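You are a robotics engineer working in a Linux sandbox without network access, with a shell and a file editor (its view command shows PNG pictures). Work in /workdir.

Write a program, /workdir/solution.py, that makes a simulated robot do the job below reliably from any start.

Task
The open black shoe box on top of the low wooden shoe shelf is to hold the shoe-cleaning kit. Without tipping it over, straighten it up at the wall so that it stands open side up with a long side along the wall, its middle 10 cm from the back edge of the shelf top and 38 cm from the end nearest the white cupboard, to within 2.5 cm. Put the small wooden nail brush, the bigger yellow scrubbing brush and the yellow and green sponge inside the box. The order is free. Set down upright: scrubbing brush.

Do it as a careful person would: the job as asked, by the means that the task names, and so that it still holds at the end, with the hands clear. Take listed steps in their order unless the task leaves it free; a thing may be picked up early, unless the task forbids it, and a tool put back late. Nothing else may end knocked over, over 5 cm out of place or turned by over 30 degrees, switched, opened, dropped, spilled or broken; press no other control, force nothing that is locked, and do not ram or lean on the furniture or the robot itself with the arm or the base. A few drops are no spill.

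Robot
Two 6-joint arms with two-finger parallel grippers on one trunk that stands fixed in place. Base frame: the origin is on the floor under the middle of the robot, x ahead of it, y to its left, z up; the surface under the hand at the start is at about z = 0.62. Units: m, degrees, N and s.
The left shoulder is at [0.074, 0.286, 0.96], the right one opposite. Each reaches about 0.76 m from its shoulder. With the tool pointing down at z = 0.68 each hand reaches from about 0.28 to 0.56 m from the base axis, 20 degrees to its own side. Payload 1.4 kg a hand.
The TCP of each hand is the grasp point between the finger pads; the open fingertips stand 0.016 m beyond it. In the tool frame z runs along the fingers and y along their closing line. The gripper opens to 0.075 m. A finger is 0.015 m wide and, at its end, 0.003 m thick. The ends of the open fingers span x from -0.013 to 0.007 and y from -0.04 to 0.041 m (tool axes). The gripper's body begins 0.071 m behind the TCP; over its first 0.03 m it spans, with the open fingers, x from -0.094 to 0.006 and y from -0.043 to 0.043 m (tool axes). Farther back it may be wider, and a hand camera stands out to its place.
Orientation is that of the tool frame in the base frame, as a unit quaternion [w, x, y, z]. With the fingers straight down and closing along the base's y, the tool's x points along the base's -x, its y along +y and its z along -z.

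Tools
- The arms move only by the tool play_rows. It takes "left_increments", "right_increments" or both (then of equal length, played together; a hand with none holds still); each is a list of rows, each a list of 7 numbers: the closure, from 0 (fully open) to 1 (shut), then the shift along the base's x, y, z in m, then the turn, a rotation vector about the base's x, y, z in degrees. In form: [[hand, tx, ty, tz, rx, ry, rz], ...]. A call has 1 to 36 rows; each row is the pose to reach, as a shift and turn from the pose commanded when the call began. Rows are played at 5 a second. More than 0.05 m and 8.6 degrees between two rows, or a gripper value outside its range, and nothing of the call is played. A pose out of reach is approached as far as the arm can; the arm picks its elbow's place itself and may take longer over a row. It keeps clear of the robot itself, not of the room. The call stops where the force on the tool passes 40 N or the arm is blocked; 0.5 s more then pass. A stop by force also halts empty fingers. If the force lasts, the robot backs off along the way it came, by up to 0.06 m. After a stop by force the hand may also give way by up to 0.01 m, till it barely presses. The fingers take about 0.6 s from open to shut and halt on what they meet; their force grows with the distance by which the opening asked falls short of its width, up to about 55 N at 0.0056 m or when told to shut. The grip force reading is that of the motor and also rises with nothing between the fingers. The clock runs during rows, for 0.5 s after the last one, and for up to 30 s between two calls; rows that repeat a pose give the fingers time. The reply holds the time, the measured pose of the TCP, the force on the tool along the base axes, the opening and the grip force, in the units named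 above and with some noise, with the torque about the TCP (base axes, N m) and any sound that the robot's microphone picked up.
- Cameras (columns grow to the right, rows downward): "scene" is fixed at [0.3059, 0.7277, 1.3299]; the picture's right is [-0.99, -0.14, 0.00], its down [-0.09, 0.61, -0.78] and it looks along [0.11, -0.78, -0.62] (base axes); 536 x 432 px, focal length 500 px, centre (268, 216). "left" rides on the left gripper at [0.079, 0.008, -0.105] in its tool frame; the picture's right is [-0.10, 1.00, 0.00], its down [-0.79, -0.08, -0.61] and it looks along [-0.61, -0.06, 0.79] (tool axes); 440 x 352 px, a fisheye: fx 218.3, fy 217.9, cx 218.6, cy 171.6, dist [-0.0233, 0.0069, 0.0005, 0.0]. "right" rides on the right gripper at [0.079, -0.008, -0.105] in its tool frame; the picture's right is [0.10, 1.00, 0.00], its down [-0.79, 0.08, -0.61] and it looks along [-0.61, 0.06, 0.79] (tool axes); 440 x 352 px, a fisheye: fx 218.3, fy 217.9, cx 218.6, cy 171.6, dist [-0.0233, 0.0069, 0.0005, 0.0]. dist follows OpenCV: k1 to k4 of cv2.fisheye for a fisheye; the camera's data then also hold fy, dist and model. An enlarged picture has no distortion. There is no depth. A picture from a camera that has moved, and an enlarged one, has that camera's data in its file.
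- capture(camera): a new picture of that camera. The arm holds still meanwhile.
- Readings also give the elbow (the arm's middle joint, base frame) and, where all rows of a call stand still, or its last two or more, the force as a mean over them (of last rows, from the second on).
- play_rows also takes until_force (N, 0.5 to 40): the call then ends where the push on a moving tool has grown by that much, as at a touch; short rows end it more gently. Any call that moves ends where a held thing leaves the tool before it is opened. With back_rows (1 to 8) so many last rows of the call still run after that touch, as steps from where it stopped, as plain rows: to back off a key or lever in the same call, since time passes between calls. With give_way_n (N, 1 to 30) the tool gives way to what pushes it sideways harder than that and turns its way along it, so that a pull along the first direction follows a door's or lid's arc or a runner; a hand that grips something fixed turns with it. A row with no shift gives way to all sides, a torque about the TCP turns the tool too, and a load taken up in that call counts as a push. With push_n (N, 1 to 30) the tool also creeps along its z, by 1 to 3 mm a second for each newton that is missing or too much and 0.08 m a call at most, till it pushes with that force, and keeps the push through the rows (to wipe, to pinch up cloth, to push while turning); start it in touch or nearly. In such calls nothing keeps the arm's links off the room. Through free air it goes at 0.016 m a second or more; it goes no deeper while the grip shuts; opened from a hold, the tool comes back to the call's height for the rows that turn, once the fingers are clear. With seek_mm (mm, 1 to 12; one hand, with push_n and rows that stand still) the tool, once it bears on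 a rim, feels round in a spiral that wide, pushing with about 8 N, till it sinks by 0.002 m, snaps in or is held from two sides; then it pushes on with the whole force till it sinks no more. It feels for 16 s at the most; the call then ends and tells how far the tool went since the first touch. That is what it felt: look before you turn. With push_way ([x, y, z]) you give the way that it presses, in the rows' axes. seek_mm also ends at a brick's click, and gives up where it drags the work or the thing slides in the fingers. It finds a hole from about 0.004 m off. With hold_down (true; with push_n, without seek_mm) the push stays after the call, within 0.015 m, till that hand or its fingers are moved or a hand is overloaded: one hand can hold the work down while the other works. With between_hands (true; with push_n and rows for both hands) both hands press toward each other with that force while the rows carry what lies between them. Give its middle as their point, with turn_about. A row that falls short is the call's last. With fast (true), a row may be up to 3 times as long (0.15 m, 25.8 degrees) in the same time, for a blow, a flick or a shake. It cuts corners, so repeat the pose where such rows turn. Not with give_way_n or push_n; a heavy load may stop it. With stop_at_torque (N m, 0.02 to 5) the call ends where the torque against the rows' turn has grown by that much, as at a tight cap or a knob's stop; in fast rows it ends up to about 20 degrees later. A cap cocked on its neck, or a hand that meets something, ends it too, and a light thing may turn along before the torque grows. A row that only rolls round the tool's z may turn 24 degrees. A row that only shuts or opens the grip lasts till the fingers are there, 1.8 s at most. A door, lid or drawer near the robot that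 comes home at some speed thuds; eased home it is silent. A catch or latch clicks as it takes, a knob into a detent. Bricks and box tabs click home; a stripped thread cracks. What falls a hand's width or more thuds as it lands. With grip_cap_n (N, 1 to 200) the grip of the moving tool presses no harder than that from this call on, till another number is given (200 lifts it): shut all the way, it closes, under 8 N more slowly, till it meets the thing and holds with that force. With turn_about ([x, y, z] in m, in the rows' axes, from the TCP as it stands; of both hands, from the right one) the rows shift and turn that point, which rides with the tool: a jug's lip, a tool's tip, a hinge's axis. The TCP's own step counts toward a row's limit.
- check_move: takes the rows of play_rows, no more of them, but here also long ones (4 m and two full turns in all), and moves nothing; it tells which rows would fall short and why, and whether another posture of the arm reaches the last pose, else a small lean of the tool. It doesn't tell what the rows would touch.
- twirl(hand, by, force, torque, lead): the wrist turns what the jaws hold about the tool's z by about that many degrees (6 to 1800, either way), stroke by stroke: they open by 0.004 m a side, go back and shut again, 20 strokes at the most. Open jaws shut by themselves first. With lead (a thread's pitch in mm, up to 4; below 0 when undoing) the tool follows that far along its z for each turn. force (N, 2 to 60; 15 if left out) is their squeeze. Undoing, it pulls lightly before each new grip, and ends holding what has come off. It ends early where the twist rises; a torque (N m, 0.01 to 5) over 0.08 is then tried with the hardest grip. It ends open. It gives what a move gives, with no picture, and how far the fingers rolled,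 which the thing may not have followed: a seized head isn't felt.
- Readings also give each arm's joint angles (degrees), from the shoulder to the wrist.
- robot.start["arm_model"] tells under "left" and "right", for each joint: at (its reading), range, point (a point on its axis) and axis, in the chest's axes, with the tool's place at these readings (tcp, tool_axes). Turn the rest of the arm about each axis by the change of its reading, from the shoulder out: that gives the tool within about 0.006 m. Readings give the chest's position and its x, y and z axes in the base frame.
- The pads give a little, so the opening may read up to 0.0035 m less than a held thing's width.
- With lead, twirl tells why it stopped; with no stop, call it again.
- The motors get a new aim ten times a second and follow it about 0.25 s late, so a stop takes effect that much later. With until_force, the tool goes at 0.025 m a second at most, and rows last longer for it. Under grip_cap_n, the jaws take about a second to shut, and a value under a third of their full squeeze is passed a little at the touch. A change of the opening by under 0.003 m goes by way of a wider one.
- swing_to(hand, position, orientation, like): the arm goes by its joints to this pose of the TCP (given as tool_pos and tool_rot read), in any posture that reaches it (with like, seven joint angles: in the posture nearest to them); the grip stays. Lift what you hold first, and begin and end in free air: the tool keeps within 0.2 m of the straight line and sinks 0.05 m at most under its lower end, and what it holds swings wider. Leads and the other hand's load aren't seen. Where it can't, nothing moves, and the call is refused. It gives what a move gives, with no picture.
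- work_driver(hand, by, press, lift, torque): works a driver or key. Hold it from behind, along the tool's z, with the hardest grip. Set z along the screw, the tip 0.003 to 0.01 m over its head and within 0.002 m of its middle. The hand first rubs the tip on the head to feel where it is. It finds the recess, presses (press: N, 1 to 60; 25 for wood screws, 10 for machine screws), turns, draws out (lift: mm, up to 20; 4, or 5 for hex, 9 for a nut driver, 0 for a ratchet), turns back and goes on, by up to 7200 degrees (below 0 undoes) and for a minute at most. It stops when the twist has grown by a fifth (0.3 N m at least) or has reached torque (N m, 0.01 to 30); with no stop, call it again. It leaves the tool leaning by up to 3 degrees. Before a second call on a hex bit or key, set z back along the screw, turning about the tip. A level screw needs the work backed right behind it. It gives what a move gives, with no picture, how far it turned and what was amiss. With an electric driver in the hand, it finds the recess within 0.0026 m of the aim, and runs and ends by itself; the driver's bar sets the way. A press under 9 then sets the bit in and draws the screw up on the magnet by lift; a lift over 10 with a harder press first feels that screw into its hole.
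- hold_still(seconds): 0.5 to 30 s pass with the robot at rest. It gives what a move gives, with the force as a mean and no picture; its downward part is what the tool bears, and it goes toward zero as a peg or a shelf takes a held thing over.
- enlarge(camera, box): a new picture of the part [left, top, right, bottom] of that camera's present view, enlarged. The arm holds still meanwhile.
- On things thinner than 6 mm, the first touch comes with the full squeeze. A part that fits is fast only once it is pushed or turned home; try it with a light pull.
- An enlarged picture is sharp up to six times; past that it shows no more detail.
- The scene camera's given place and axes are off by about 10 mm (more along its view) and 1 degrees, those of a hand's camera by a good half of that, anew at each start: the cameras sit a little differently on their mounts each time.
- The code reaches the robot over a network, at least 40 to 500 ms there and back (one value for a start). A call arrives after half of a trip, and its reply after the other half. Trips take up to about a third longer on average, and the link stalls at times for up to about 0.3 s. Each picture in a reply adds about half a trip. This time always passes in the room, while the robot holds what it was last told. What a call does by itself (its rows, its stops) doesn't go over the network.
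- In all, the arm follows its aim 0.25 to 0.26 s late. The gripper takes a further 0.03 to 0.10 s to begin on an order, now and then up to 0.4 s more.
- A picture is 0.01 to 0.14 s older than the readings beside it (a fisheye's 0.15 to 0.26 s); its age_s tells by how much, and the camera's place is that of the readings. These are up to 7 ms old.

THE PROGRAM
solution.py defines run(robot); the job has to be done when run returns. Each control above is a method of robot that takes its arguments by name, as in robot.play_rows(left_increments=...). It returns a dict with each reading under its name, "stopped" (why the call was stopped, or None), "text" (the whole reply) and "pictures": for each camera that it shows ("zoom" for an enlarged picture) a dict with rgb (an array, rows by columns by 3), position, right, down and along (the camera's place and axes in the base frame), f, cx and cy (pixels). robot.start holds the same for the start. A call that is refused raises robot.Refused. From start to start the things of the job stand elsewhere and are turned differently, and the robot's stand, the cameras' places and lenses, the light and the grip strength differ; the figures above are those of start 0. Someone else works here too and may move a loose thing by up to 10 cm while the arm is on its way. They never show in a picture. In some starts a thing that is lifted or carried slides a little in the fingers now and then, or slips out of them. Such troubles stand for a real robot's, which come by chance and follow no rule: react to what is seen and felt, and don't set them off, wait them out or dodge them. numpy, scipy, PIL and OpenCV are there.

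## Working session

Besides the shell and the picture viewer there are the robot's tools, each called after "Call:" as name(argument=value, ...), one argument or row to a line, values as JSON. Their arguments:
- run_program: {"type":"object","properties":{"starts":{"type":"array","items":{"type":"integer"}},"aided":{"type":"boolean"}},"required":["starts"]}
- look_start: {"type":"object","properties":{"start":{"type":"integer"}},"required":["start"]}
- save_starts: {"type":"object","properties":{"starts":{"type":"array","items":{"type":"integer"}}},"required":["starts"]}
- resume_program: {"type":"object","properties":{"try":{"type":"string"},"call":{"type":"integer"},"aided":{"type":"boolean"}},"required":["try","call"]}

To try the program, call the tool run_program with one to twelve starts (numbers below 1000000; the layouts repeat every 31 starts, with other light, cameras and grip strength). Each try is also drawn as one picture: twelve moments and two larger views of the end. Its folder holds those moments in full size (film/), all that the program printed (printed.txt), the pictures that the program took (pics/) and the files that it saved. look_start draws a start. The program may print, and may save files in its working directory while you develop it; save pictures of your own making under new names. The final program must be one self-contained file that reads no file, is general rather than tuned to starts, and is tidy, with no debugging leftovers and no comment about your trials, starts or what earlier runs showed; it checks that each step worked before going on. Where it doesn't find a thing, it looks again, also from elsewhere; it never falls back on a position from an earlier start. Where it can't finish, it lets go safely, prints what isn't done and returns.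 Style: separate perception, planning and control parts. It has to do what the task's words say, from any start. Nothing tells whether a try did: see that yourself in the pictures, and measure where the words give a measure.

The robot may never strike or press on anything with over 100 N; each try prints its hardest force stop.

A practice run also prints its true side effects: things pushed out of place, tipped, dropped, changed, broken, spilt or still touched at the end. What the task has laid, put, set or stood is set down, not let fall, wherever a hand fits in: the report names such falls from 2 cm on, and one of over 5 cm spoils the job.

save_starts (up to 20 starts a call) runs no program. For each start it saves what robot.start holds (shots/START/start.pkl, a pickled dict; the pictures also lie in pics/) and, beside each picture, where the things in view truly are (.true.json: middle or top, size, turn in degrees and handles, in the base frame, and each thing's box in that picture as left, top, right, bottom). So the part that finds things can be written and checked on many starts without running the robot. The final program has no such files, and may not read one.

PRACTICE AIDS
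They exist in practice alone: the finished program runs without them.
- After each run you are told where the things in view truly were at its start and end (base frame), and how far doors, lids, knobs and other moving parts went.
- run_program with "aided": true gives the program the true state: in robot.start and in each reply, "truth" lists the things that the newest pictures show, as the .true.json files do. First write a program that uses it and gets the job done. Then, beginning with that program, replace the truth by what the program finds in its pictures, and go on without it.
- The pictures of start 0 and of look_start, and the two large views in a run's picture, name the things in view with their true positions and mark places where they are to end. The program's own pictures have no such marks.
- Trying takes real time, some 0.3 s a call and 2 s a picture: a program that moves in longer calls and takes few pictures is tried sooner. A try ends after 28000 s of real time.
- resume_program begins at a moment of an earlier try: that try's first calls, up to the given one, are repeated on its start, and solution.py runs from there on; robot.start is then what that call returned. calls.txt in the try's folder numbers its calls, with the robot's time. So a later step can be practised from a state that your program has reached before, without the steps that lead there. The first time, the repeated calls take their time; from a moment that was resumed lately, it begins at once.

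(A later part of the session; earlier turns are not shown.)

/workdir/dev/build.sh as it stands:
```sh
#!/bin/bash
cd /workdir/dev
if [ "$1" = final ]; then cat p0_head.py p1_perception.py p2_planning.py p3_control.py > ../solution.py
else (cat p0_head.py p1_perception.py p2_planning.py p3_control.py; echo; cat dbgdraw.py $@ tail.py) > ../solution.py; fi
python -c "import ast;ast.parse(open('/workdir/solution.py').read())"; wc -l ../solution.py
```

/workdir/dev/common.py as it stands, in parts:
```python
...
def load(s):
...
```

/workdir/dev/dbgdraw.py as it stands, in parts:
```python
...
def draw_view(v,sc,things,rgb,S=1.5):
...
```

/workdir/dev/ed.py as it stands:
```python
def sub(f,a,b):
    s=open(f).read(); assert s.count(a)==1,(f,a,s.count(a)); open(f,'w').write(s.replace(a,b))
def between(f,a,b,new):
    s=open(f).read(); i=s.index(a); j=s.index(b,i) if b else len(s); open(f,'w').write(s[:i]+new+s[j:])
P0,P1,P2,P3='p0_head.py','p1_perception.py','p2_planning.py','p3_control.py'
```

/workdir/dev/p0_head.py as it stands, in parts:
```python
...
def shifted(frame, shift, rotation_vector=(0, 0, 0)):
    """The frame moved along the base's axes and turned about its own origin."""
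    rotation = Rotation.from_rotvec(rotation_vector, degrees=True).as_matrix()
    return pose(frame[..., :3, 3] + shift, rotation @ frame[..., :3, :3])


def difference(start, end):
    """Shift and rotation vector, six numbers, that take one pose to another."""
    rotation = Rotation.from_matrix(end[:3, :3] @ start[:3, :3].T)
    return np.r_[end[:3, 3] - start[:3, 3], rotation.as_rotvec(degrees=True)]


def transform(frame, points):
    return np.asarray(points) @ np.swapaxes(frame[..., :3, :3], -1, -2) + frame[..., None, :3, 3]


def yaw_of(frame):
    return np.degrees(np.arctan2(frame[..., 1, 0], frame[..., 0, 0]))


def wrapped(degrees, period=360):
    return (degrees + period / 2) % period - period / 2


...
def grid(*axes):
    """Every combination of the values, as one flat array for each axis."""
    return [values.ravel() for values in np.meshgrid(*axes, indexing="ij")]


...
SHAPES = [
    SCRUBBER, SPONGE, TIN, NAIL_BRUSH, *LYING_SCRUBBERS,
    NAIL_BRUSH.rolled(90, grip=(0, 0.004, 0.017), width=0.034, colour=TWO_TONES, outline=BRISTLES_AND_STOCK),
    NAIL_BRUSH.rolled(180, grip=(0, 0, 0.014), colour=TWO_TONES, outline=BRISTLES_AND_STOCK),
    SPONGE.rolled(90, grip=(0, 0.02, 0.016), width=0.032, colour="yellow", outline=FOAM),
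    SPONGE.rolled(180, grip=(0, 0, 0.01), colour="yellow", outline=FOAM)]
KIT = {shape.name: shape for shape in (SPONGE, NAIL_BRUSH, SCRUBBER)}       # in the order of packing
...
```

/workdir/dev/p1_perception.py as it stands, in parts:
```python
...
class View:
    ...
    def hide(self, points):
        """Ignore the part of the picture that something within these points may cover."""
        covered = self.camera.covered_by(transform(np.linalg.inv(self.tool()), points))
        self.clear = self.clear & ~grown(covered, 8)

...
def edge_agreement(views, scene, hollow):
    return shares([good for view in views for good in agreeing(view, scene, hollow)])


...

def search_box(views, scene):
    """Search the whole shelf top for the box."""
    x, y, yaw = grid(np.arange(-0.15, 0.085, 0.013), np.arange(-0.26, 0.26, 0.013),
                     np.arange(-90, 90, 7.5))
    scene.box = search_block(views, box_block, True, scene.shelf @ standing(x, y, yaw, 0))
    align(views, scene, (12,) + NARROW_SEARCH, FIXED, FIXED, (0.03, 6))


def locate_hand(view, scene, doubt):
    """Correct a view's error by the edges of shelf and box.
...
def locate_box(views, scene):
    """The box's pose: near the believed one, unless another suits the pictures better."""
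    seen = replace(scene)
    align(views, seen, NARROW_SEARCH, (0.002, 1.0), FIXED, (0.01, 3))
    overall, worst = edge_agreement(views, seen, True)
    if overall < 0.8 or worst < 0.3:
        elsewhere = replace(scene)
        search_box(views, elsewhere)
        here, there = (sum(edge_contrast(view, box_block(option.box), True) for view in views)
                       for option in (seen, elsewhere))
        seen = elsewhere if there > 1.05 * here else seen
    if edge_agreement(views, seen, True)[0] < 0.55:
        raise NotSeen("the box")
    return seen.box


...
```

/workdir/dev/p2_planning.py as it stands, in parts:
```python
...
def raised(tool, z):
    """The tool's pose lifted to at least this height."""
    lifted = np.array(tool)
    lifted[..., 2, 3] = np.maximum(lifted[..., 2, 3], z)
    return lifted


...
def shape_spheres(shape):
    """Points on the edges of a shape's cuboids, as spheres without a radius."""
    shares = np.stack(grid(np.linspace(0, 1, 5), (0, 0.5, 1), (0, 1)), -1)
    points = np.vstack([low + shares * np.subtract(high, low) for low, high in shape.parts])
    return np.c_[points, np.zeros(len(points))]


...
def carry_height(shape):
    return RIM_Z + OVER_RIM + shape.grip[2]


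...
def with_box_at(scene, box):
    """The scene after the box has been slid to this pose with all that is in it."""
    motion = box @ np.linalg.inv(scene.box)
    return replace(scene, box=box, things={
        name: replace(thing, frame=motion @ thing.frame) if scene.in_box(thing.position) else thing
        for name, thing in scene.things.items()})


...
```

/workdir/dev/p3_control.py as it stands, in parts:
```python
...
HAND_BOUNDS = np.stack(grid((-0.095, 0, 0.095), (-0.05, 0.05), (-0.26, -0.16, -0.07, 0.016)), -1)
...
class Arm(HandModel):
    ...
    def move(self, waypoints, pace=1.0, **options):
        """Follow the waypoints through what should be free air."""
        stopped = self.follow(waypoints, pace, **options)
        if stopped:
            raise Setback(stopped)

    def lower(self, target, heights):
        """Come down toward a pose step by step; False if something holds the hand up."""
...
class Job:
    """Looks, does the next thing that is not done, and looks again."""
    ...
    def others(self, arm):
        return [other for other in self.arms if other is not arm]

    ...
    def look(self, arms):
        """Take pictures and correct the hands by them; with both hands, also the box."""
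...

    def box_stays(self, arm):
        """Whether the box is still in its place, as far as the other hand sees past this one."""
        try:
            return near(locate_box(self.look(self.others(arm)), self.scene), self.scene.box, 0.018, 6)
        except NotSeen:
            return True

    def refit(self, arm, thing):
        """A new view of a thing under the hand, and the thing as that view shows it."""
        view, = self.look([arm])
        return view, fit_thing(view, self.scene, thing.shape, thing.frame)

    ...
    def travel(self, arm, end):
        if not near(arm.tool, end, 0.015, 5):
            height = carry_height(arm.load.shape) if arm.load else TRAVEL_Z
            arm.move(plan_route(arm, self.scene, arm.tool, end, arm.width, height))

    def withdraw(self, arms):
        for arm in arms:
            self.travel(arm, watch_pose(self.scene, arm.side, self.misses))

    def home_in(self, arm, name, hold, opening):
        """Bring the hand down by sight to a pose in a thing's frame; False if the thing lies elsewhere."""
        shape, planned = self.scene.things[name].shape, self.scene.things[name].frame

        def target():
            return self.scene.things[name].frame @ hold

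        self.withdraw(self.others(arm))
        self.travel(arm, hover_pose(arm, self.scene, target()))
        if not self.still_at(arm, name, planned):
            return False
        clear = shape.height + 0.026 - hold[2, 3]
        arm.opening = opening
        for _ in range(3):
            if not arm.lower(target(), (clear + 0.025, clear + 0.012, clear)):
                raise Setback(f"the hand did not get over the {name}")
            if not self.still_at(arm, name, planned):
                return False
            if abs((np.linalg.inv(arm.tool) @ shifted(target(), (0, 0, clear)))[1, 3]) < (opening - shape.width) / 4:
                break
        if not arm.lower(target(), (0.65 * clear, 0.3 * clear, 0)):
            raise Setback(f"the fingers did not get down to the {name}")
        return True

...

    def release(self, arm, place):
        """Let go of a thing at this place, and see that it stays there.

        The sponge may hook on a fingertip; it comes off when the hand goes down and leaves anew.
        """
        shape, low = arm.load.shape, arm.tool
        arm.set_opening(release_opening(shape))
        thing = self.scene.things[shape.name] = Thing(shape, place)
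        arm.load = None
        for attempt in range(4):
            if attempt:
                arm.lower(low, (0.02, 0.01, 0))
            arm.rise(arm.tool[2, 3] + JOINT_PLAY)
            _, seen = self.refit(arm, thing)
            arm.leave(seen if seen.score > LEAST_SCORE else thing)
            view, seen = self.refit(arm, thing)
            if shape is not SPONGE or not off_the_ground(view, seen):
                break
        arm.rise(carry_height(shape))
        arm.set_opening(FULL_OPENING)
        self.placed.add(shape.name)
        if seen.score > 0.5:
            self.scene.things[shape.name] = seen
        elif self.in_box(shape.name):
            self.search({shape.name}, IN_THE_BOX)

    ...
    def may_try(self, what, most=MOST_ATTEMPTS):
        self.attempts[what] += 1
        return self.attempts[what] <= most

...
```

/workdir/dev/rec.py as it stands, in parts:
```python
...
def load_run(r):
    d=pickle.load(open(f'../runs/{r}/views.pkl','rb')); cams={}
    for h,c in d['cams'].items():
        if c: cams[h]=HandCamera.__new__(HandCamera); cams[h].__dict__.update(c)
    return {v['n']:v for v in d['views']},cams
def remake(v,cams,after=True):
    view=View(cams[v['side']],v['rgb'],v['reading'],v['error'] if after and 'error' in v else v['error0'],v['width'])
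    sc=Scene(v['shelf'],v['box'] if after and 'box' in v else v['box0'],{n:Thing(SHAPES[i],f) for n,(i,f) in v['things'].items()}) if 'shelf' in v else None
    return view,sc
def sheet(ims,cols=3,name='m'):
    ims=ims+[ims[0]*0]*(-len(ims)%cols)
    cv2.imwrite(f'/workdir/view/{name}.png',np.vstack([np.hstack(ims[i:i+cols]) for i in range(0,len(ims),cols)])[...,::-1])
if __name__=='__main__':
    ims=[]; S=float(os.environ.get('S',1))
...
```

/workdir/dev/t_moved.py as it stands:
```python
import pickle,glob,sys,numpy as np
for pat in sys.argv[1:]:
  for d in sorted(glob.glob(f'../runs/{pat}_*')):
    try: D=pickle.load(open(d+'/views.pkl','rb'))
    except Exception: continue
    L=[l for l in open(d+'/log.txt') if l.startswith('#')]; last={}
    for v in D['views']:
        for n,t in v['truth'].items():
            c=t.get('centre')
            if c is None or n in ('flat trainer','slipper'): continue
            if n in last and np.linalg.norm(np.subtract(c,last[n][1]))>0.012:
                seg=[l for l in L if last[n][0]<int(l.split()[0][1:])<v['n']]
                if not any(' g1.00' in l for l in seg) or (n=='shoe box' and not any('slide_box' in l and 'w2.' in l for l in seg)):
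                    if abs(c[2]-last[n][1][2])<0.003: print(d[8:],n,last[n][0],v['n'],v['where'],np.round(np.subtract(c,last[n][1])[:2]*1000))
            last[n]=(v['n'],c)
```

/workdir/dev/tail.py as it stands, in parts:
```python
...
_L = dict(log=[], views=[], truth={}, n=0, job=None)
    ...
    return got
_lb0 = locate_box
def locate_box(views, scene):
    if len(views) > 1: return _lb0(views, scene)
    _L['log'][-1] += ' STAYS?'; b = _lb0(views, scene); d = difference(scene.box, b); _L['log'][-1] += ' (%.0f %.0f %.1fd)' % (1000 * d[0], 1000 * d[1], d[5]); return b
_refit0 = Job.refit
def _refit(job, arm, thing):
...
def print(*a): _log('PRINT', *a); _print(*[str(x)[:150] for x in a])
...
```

View /workdir/view/m.png

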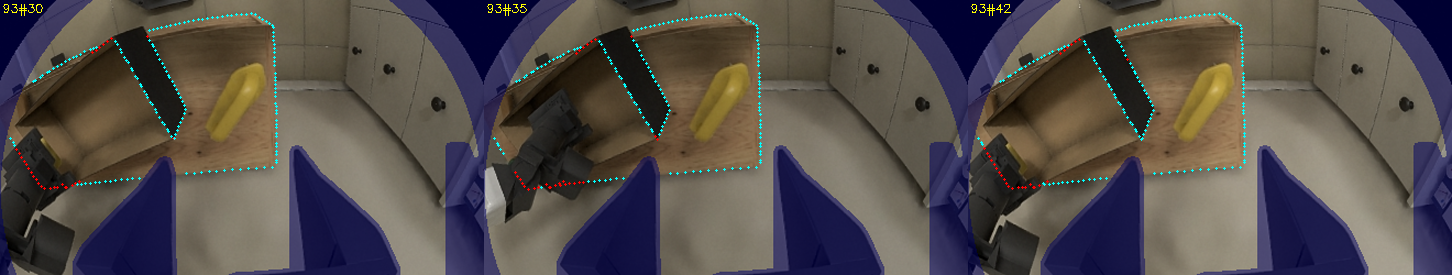

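```bash
cd /workdir/dev; python - <<'E'
from ed import *
s=open(P3).read(); i=s.index('    def box_stays'); j=s.index('    def refit')
s=s[:i]+'''    def box_stays(self, arm):
        """Whether the other hand still sees the box in its place; this arm may hide it, so doubts are limited."""
        agreement, _ = edge_agreement(self.look(self.others(arm)), self.scene, True)
        return agreement > 0.52 or not self.may_try("doubt the box", 3)

'''+s[j:]; open(P3,'w').write(s)
s=open('tail.py').read(); i=s.index('_lb0 = locate_box'); j=s.index('_refit0 = Job.refit')
s=s[:i]+'''_bs0 = Job.box_stays
def _bs(job, arm): r = _bs0(job, arm); _L['log'][-1] += f' STAYS {r}'; return r
Job.box_stays = _bs
'''+s[j:]; open('tail.py','w').write(s)
E
cat > z8.py <<'E'
from rec import *
rng=np.random.default_rng(0); A=[]
for d in sorted(glob.glob('../runs/021_*'))[:7]:
    V,c=load_run(d[8:])
    for v in [v for v in V.values() if 'box_stays' in v['where']][:7]:
        for k in range(3):
            view,sc=remake(v,c); a=rng.uniform(0,6.3); r=rng.uniform(0.03,0.1); sc.box=shifted(sc.box,(r*np.cos(a),r*np.sin(a),0)); locate_hand(view,sc,0)
            A.append(edge_agreement([view],sc,True)[0])
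print(len(A),np.mean(np.array(A)>0.52),np.sort(A)[::-1][:20])
E
python z8.py; python t_moved.py 021; ./build.sh
```

```text
147 0.027210884353741496 [0.63 0.59 0.57 0.55 0.48 0.48 0.47 0.38 0.35 0.33 0.33 0.32 0.27 0.27 0.25 0.2  0.18 0.17 0.17 0.16]
021_start101 nail brush 53 55 pack>take>still_at>look [-70. -33.]
021_start103 nail brush 66 68 pack>take>still_at>look [78. 29.]
021_start107 nail brush 69 71 pack>take>still_at>look [ 54. -76.]
1919 ../solution.py
```

```bash
cd /workdir/dev; python - <<'E'
from ed import *
s=open(P3).read(); i=s.index('        height = carry_height(arm.load.shape)\n        arm.move([raised(target'); j=s.index('    def release')
s=s[:i]+'''        height = carry_height(arm.load.shape)
        arm.move([raised(target, height)], pace=0.7)
        if self.box_stays(arm):
            self.look([arm])
            if arm.lower(target, (0.125, 0.09, 0.045, 0.015)) and self.box_stays(arm):
                arm.lower(target, (-0.001,))
                return True
        arm.move([raised(arm.tool, height)], pace=0.7)
        return False

'''+s[j:]; open(P3,'w').write(s)
E
cat > x_shift.py <<'E'

import zlib
_X = dict(rng=None, who=None)
_down00, _init00 = Job.bring_down, Job.__init__
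def _xinit(job, robot):
    _init00(job, robot)
    r = _X['rng'] = np.random.default_rng(zlib.crc32(robot.start['pictures']['left']['rgb'][100:110, 200:210].tobytes()))
    _X['who'] = r.choice(list(KIT))
def _xdown(job, arm, target):
    if arm.load.shape.name == _X['who']:
        _X['who'] = None; a, r = _X['rng'].uniform(0, 6.3), _X['rng'].uniform(0.04, 0.09); d = (r * np.cos(a), r * np.sin(a), 0)
        print('BELIEF SHIFT', arm.load.shape.name, np.round(1000 * np.array(d[:2])))
        job.scene = with_box_at(job.scene, shifted(job.scene.box, d))
    return _down00(job, arm, target)
Job.bring_down, Job.__init__ = _xdown, _xinit
E
./build.sh x_shift.py
```

```text
1935 ../solution.py
```

Call:
run_program(
  starts=[93,95,96,98,100],
  aided=true,
)

```text
start 93: the program ran to its end; ended at 244 s after 156 calls; force stops 0; side effects: none; picture: runs/022_start93/film.png
truly, at the start (base frame, m): shoe box middle [0.413, -0.026, 0.678], turned 105.0 degrees; shoe shelf top top [0.475, -0.05, 0.62], turned -90.0 degrees; nail brush middle [0.36, -0.266, 0.637], turned -22.0 degrees; shoe box top [0.413, -0.026, 0.624], turned 105.0 degrees; scrubbing brush middle [0.448, 0.248, 0.662], turned 144.0 degrees; sponge middle [0.415, -0.375, 0.636]; neutral polish lid middle [0.538, -0.37, 0.639], turned 0.0 degrees
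truly, at the end (base frame, m): shoe box middle [0.529, -0.057, 0.678], turned 90.0 degrees; nail brush middle [0.502, -0.007, 0.641], turned 90.0 degrees; shoe box top [0.529, -0.057, 0.624], turned 90.0 degrees; scrubbing brush middle [0.563, -0.002, 0.666], turned 89.0 degrees; sponge middle [0.522, -0.146, 0.64]; neutral polish lid middle [0.538, -0.37, 0.639], turned 0.0 degrees; neutral shoe polish tin middle [0.538, -0.37, 0.63], turned 0.0 degrees
truly, parts that move: pedal bin lid turns from 0 (shut) to 94 (open) degrees: -0 at the start, -0 to -0 on the way, -0 at the end
BELIEF SHIFT scrubbing brush [30. 61.]
Done.

start 95: the program ran to its end; ended at 378 s after 214 calls; force stops 0; side effects: none; picture: runs/022_start95/film.png
truly, at the start (base frame, m): shoe box middle [0.36, -0.023, 0.678], turned 105.0 degrees; shoe shelf top top [0.425, -0.05, 0.62], turned -90.0 degrees; nail brush middle [0.365, -0.24, 0.637], turned 0.0 degrees; shoe box top [0.36, -0.023, 0.624], turned 105.0 degrees; scrubbing brush middle [0.516, 0.282, 0.662], turned 10.0 degrees; sponge middle [0.395, -0.336, 0.636]; neutral polish lid middle [0.545, -0.37, 0.639], turned 0.0 degrees; neutral shoe polish tin middle [0.545, -0.37, 0.63], turned 0.0 degrees
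truly, at the end (base frame, m): shoe box middle [0.482, -0.056, 0.678], turned 90.0 degrees; nail brush middle [0.447, -0.034, 0.641], turned 91.0 degrees; shoe box top [0.482, -0.056, 0.624], turned 90.0 degrees; scrubbing brush middle [0.512, -0.001, 0.666], turned -90.0 degrees; sponge middle [0.452, -0.148, 0.64]; neutral polish lid middle [0.545, -0.37, 0.639], turned 0.0 degrees; neutral shoe polish tin middle [0.545, -0.37, 0.63], turned 0.0 degrees
truly, parts that move: pedal bin lid turns from 0 (shut) to 94 (open) degrees: -0 at the start, -0 to -0 on the way, -0 at the end
BELIEF SHIFT sponge [-87.  23.]
Not seen: the box.
Not seen: the box.
Done.

start 96: the program ran to its end; ended at 262 s after 153 calls; force stops 0; side effects: none; picture: runs/022_start96/film.png
truly, at the start (base frame, m): shoe box middle [0.457, -0.001, 0.678], turned 105.0 degrees; shoe shelf top top [0.475, -0.05, 0.62], turned -90.0 degrees; nail brush middle [0.457, -0.244, 0.637], turned -10.0 degrees; shoe box top [0.457, -0.001, 0.624], turned 105.0 degrees; scrubbing brush middle [0.479, 0.286, 0.662], turned -163.0 degrees; sponge middle [0.387, -0.353, 0.636]; neutral polish lid middle [0.57, -0.347, 0.639], turned 0.0 degrees; neutral shoe polish tin middle [0.57, -0.347, 0.63], turned 0.0 degrees
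truly, at the end (base frame, m): shoe box middle [0.53, -0.058, 0.678], turned 90.0 degrees; shoe shelf top top [0.475, -0.05, 0.62], turned -90.0 degrees; nail brush middle [0.506, -0.02, 0.641], turned 90.0 degrees; shoe box top [0.53, -0.058, 0.624], turned 90.0 degrees; scrubbing brush middle [0.574, 0.0, 0.666], turned 90.0 degrees; sponge middle [0.543, -0.148, 0.64]; neutral polish lid middle [0.57, -0.347, 0.639], turned 0.0 degrees; neutral shoe polish tin middle [0.57, -0.347, 0.63], turned 0.0 degrees
truly, parts that move: pedal bin lid turns from 0 (shut) to 94 (open) degrees: -0 at the start, -0 to -0 on the way, -0 at the end
Setback: the hand did not get over the scrubbing brush.
BELIEF SHIFT scrubbing brush [-7. 58.]
Done.

start 98: the program ran to its end; ended at 295 s after 159 calls; force stops 0; side effects: none; picture: runs/022_start98/film.png
truly, at the start (base frame, m): shoe box middle [0.389, -0.022, 0.678], turned 105.0 degrees; shoe shelf top top [0.425, -0.1, 0.62], turned -90.0 degrees; nail brush middle [0.403, -0.265, 0.637], turned 74.0 degrees; shoe box top [0.389, -0.022, 0.624], turned 105.0 degrees; scrubbing brush middle [0.395, 0.236, 0.662], turned 0.0 degrees; sponge middle [0.31, -0.334, 0.636]
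truly, at the end (base frame, m): shoe box middle [0.482, -0.103, 0.678], turned 90.0 degrees; shoe shelf top top [0.425, -0.1, 0.62], turned -90.0 degrees; nail brush middle [0.454, -0.086, 0.641], turned -91.0 degrees; shoe box top [0.482, -0.103, 0.624], turned 90.0 degrees; scrubbing brush middle [0.514, -0.043, 0.666], turned -90.0 degrees; sponge middle [0.476, -0.193, 0.64]; neutral polish lid middle [0.52, -0.377, 0.639], turned 0.0 degrees; neutral shoe polish tin middle [0.52, -0.377, 0.63], turned 0.0 degrees
truly, parts that move: shoe dryer door turns from 0 (shut) to 110 (open) degrees: 0 at the start, 0 to 0 on the way, 0 at the end; shoe dryer knob turns from 0 (shut) to 90 (open) degrees: 0 at the start, 0 to 0 on the way, 0 at the end; pedal bin lid turns from 0 (shut) to 94 (open) degrees: -0 at the start, -0 to -0 on the way, -0 at the end
BELIEF SHIFT scrubbing brush [-52.  56.]
Done.

start 100: the program ran to its end; ended at 264 s after 150 calls; force stops 0; side effects: none; picture: runs/022_start100/film.png
truly, at the start (base frame, m): shoe box middle [0.431, 0.063, 0.678], turned 105.0 degrees; shoe shelf top top [0.475, -0.05, 0.62], turned -90.0 degrees; nail brush middle [0.374, -0.194, 0.637], turned 174.0 degrees; shoe box top [0.431, 0.063, 0.624], turned 105.0 degrees; scrubbing brush middle [0.437, 0.297, 0.662], turned 0.0 degrees; sponge middle [0.388, -0.379, 0.636]; neutral polish lid middle [0.57, -0.333, 0.639], turned 0.0 degrees; neutral shoe polish tin middle [0.57, -0.333, 0.63], turned 0.0 degrees
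truly, at the end (base frame, m): shoe box middle [0.529, -0.052, 0.678], turned 91.0 degrees; nail brush middle [0.502, -0.027, 0.641], turned -89.0 degrees; shoe box top [0.529, -0.052, 0.624], turned 91.0 degrees; scrubbing brush middle [0.562, 0.006, 0.666], turned -90.0 degrees; sponge middle [0.529, -0.143, 0.64]; neutral polish lid middle [0.57, -0.333, 0.639], turned 0.0 degrees; neutral shoe polish tin middle [0.57, -0.333, 0.63], turned 0.0 degrees
truly, parts that move: pedal bin lid turns from 0 (shut) to 94 (open) degrees: -0 at the start, -0 to -0 on the way, -0 at the end
BELIEF SHIFT nail brush [63. 11.]
Done.
```

```bash
cd /workdir/runs; grep -B4 -A1 "Not seen" 022_start95/log.txt | sed -E 's/\| (pol|nai|scr|spo)[^|]*//g' | cut -c1-150; echo; grep -B6 -A12 "did not get over" 022_start96/log.txt | sed -E 's/\| (pol|nai|spo)[^|]*//g' | cut -c1-130; python - <<'E'
import pickle
D=pickle.load(open('022_start95/views.pkl','rb'))
print([(v['n'],v['where'],v['error0'].round(3).tolist()) for v in D['views'] if 'error' not in v and 'shelf' in v])
E
```

```text
PRINT BELIEF SHIFT sponge [-87.  23.]
#27 52s pack>bring_down r n6 g1.00  p(359 -106 803) 110/-6/7 F(-3 -3 0) w56.8/4  
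  #28 look e(-1 -2 0|-2.3 0.2 -1.2) agree 0.00 0.00 box (-87 24 -0d) STAYS False
#29 54s pack>bring_down r n4 g1.00  p(359 -106 803) 110/-6/7 F(-2 -3 1) w56.8/4  
PRINT Not seen: the box.
#32 58s let_go r n4 g1.00  p(359 -106 803) 110/-6/7 F(-3 -3 0) w56.8/4  
--
#59 107s pack>take r n4 g0.00  p(401 -326 641) 40/34/-3 F(-0 0 2) w74.8/0  
#60 110s pack>take r n3 g1.00 grip_=5 p(402 -327 641) 40/34/-4 F(-0 1 0) w57.2/4  
#61 112s pack>take r n10 g1.00  p(416 -307 787) 41/34/-3 F(-1 -1 -2) w57.2/3  
#62 117s pack>travel r n20 g1.00  p(406 -108 823) -70/19/2 F(-3 -3 0) w57.2/4  
PRINT Not seen: the box.
#65 122s let_go r n4 g1.00  p(407 -107 824) -70/19/2 F(-3 -3 1) w57.2/3  

#85 149s pack>take>travel l n10 g0.00  p(468 277 745) 18/8/6 F(-6 -1 2) w75.0/0  
  #86 look e(-1 -3 2|1.6 0.8 -2.0) agree 0.99 0.95 box (-2 -1 -0d) | scr0 1.00 (-4 -0 -0d)
#87 152s pack>take>travel l n5 g0.00  p(424 248 732) 19/8/8 F(4 -1 -2) w75.0/0  
  #88 look e(-2 0 2|1.9 0.6 -1.8) agree 1.00 1.00 box (-2 -1 -0d) | scr0 1.00 (-5 -1 -0d)
#89 154s pack>take l n5 g0.33  p(441 247 752) 19/8/7 F(0 1 -1) w50.0/0  
#90 156s pack>take l n4 g0.33  p(448 246 751) 19/9/7 F(-3 0 2) w50.0/0  
PRINT Setback: the hand did not get over the scrubbing brush.
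#91 158s let_go l n5 g0.33  p(443 247 782) 19/8/7 F(1 0 -3) w50.0/0  
#92 159s let_go l n3 g0.00  p(444 247 782) 19/8/7 F(0 0 -3) w75.0/0  
#93 162s survey>withdraw>travel l n9 g0.00  p(369 258 961) 2/8/-2 F(-1 -0 -2) w75.0/0  
  #95 look e(-4 -2 1|2.3 0.4 -1.9) e(-0 -3 0|1.0 -3.1 0.3) agree 0.94 0.78 box (-2 -1 -0d) | scr0 1.00 (-5 -1 -0d)
#96 168s pack>take>travel l n10 g0.00  p(413 236 749) 18/25/-3 F(-1 0 4) w75.0/0  
  #97 look e(-2 -0 -1|2.6 0.6 -1.3) agree 0.97 0.90 box (-2 -1 -0d) | scr0 1.00 (-4 -0 0d)
#98 171s pack>take l n6 g0.33  p(439 248 755) 19/24/-2 F(-3 -0 1) w50.0/0  
#99 172s pack>take l n4 g0.33  p(444 248 743) 18/23/-2 F(-4 1 2) w50.0/0  
#100 174s pack>take l n4 g0.33  p(448 248 732) 18/24/-3 F(-1 1 3) w50.0/0  
  #101 look e(-2 -2 -1|2.5 0.7 -1.3) agree 1.00 1.00 box (-2 -1 -0d) | scr0 1.00 (-4 -0 -0d)
#102 176s pack>take l n4 g0.33  p(449 248 720) 18/24/-3 F(0 -1 2) w50.0/0  
#103 178s pack>take l n4 g0.33  p(440 250 703) 18/23/-2 F(-2 0 2) w50.0/0  
[(30, 'pack>look', [-0.001, -0.002, 0.0, -2.27, 0.175, -1.222]), (31, 'pack>look', [0.001, -0.01, 0.004, -2.274, -0.136, -4.356]), (63, 'pack>look', [-0.001, -0.001, 0.0, -1.898, 0.652, -1.059]), (64, 'pack>look', [-0.004, 0.001, 0.002, 1.219, 3.702, -4.558])]
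```

```bash
cd /workdir/dev; cat > t_relook.py <<'E'
from rec import *
def relook(V,cams,n,show=None):
    vs=[V[n-1],V[n]]; views=[]; out=[]
    for v in vs:
        view,sc=remake(v,cams,False); views.append(view)
        prev=[p for k,p in V.items() if k<v['n'] and p['side']==v['side'] and ('error' in p or 'shelf' not in p)][-1]
        ch=difference(prev['reading'],v['reading']); doubt=min(1,np.linalg.norm(ch[:3])/0.6+np.linalg.norm(ch[3:])/120)
        for o in vs:
            tool=shifted(o['reading'],o['error0'][:3],o['error0'][3:])
            if o['load']: view.hide(transform(tool@o['load'][1],shape_spheres(SHAPES[o['load'][0]])[:,:3]))
            if o is not v: view.hide(transform(tool,HAND_BOUNDS))
        view.doubt=doubt
    return views,sc,vs
if __name__=='__main__':
    ims=[]
    for a in sys.argv[1:]:
        if '_' in a: V,cams=load_run(a); continue
        views,sc,vs=relook(V,cams,int(a))
        for view,v in zip(views,vs):
            locate_hand(view,sc,view.doubt); print(a,'doubt %.2f'%view.doubt,view.error*[1e3,1e3,1e3,1,1,1],edge_agreement([view],sc,True),edge_agreement([view],sc,False))
            ims.append(draw_view(view,sc,[],v['rgb'],1))
        try: print(difference(sc.box,locate_box(views,sc))*[1e3,1e3,1e3,1,1,1])
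        except NotSeen: print('not seen')
    sheet(ims,2)
E
python t_relook.py 022_start95 31 64
```

```text
31 doubt 0.00 [-0.77 -2.01  0.45 -2.26  0.18 -1.18] (np.float64(0.0), np.float64(0.0)) (np.float64(0.9565217391304348), np.float64(0.8235294117647058))
31 doubt 0.10 [ 1.48 -9.63  3.83 -2.18 -0.54 -4.28] (np.float64(0.0), np.float64(0.0)) (np.float64(0.9117647058823529), np.float64(0.625))
not seen
64 doubt 0.00 [-2.07 -0.6   0.17 -1.93  0.54 -1.25] (np.float64(0.9433962264150944), np.float64(0.8571428571428571)) (np.float64(0.9122807017543859), np.float64(0.7222222222222222))
64 doubt 1.00 [ 3.96 -6.55  4.49 -1.09 -1.03 -4.19] (np.float64(0.8), np.float64(0.0)) (np.float64(1.0), np.float64(1.0))
not seen
```

View /workdir/view/m.png

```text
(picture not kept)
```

```bash
cd /workdir/dev; python - <<'E'
from ed import *
sub(P1,'''def search_box(views, scene):
    """Search the whole shelf top for the box."""
    x, y, yaw = grid(np.arange(-0.15, 0.085, 0.013), np.arange(-0.26, 0.26, 0.013),
                     np.arange(-90, 90, 7.5))
''','''def search_box(views, scene):
    """Search the whole shelf top for the box; once seen, it is taken to keep its rough heading."""
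    yaws = np.arange(-90, 90, 7.5) if scene.box is None else yaw_of(scene.box) + np.arange(-45, 46, 7.5)
    x, y, yaw = grid(np.arange(-0.15, 0.085, 0.013), np.arange(-0.26, 0.26, 0.013), wrapped(yaws, 180))
''')
sub(P1,'''        seen = elsewhere if there > 1.05 * here else seen
''','''        if there > 1.05 * here and edge_agreement(views, elsewhere, True)[0] > overall - 0.1:
            seen = elsewhere
''')
sub(P3,'''            if not arm.lower(target(), (clear + 0.025, clear + 0.012, clear)):
''','''            arm.lower(target(), (clear + 0.025,))
            if not arm.lower(target(), (clear + 0.012, clear)):
''')
E
cat > t_moves.py <<'E'
from t_relook import *
from multiprocessing import Pool
cv2.setNumThreads(0)
def one(r):
    V,cams=load_run(r); rng=np.random.default_rng(len(V)); out=[]
    for n,v in V.items():
        if v['side']=='right' and n-1 in V and V[n-1]['side']=='left' and V[n-1]['where']==v['where'] and 'box' in v and 'stays' not in v['where']:
            views,sc,vs=relook(V,cams,n); a,d=rng.uniform(0,6.3),rng.uniform(0.03,0.1); sc.box=shifted(v['box'],(d*np.cos(a),d*np.sin(a),0),(0,0,rng.uniform(-10,10)))
            for view in views: locate_hand(view,sc,view.doubt)
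            try: e=difference(v['box'],locate_box(views,sc)); res='ok' if np.hypot(*e[:2])<0.012 and abs(e[5])<4 else 'off%.0f'%(1000*np.hypot(*e[:2]))
            except NotSeen: res='notseen'
            out.append((v['where'].split('>')[0],res))
    return out
R=sum(Pool(2).map(one,[os.path.basename(d) for p in sys.argv[1:] for d in glob.glob(f'../runs/{p}*')]),[]); print(sorted(Counter(R).items()))
E
python t_relook.py 022_start95 31 64 | grep -v doubt; time python t_moves.py 020 022
```

```text
not seen
[0.63 0.   0.   0.   0.   0.07]
[(('pack', 'notseen'), 4), (('pack', 'off12'), 1), (('pack', 'off3'), 1), (('pack', 'ok'), 46), (('slide_box', 'notseen'), 4), (('slide_box', 'off21'), 1), (('slide_box', 'ok'), 13), (('survey', 'notseen'), 4), (('survey', 'off13'), 2), (('survey', 'off15'), 1), (('survey', 'off17'), 1), (('survey', 'off40'), 1), (('survey', 'ok'), 87)]
real	1m47.323s
user	3m11.347s
sys	0m17.825s
```

```bash
cd /workdir/dev; cat build.sh; wc -l p*.py; ./build.sh; ls
```

```text
#!/bin/bash
cd /workdir/dev
if [ "$1" = final ]; then cat p0_head.py p1_perception.py p2_planning.py p3_control.py > ../solution.py
else (cat p0_head.py p1_perception.py p2_planning.py p3_control.py; echo; cat dbgdraw.py $@ tail.py) > ../solution.py; fi
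python -c "import ast;ast.parse(open('/workdir/solution.py').read())"; wc -l ../solution.py
  253 p0_head.py
  606 p1_perception.py
  487 p2_planning.py
  491 p3_control.py
  106 proto.py
 1943 total
1922 ../solution.py
build.sh
collect.py
common.py
dbgdraw.py
ed.py
feat.py
mont.py
old
ov.py
p0_head.py
p1_perception.py
p2_planning.py
p3_control.py
proto.py
rec.py
stats.py
summ.py
t_dims.py
t_dims2.py
t_err.py
t_fric.py
t_lift.py
t_load.py
t_moved.py
t_moves.py
t_nail.py
t_perc.py
t_plan.py
t_rel.py
t_relook.py
t_replay.py
t_scrub.py
t_sep.py
t_slide.py
t_sweep.py
tail.py
x_base.py
x_drop.py
x_dropnail.py
x_placed.py
x_rel.py
x_shift.py
x_sweep.py
z1.py
z2.py
z3.py
z4.py
z5.py
z6.py
z7.py
z8.py
```

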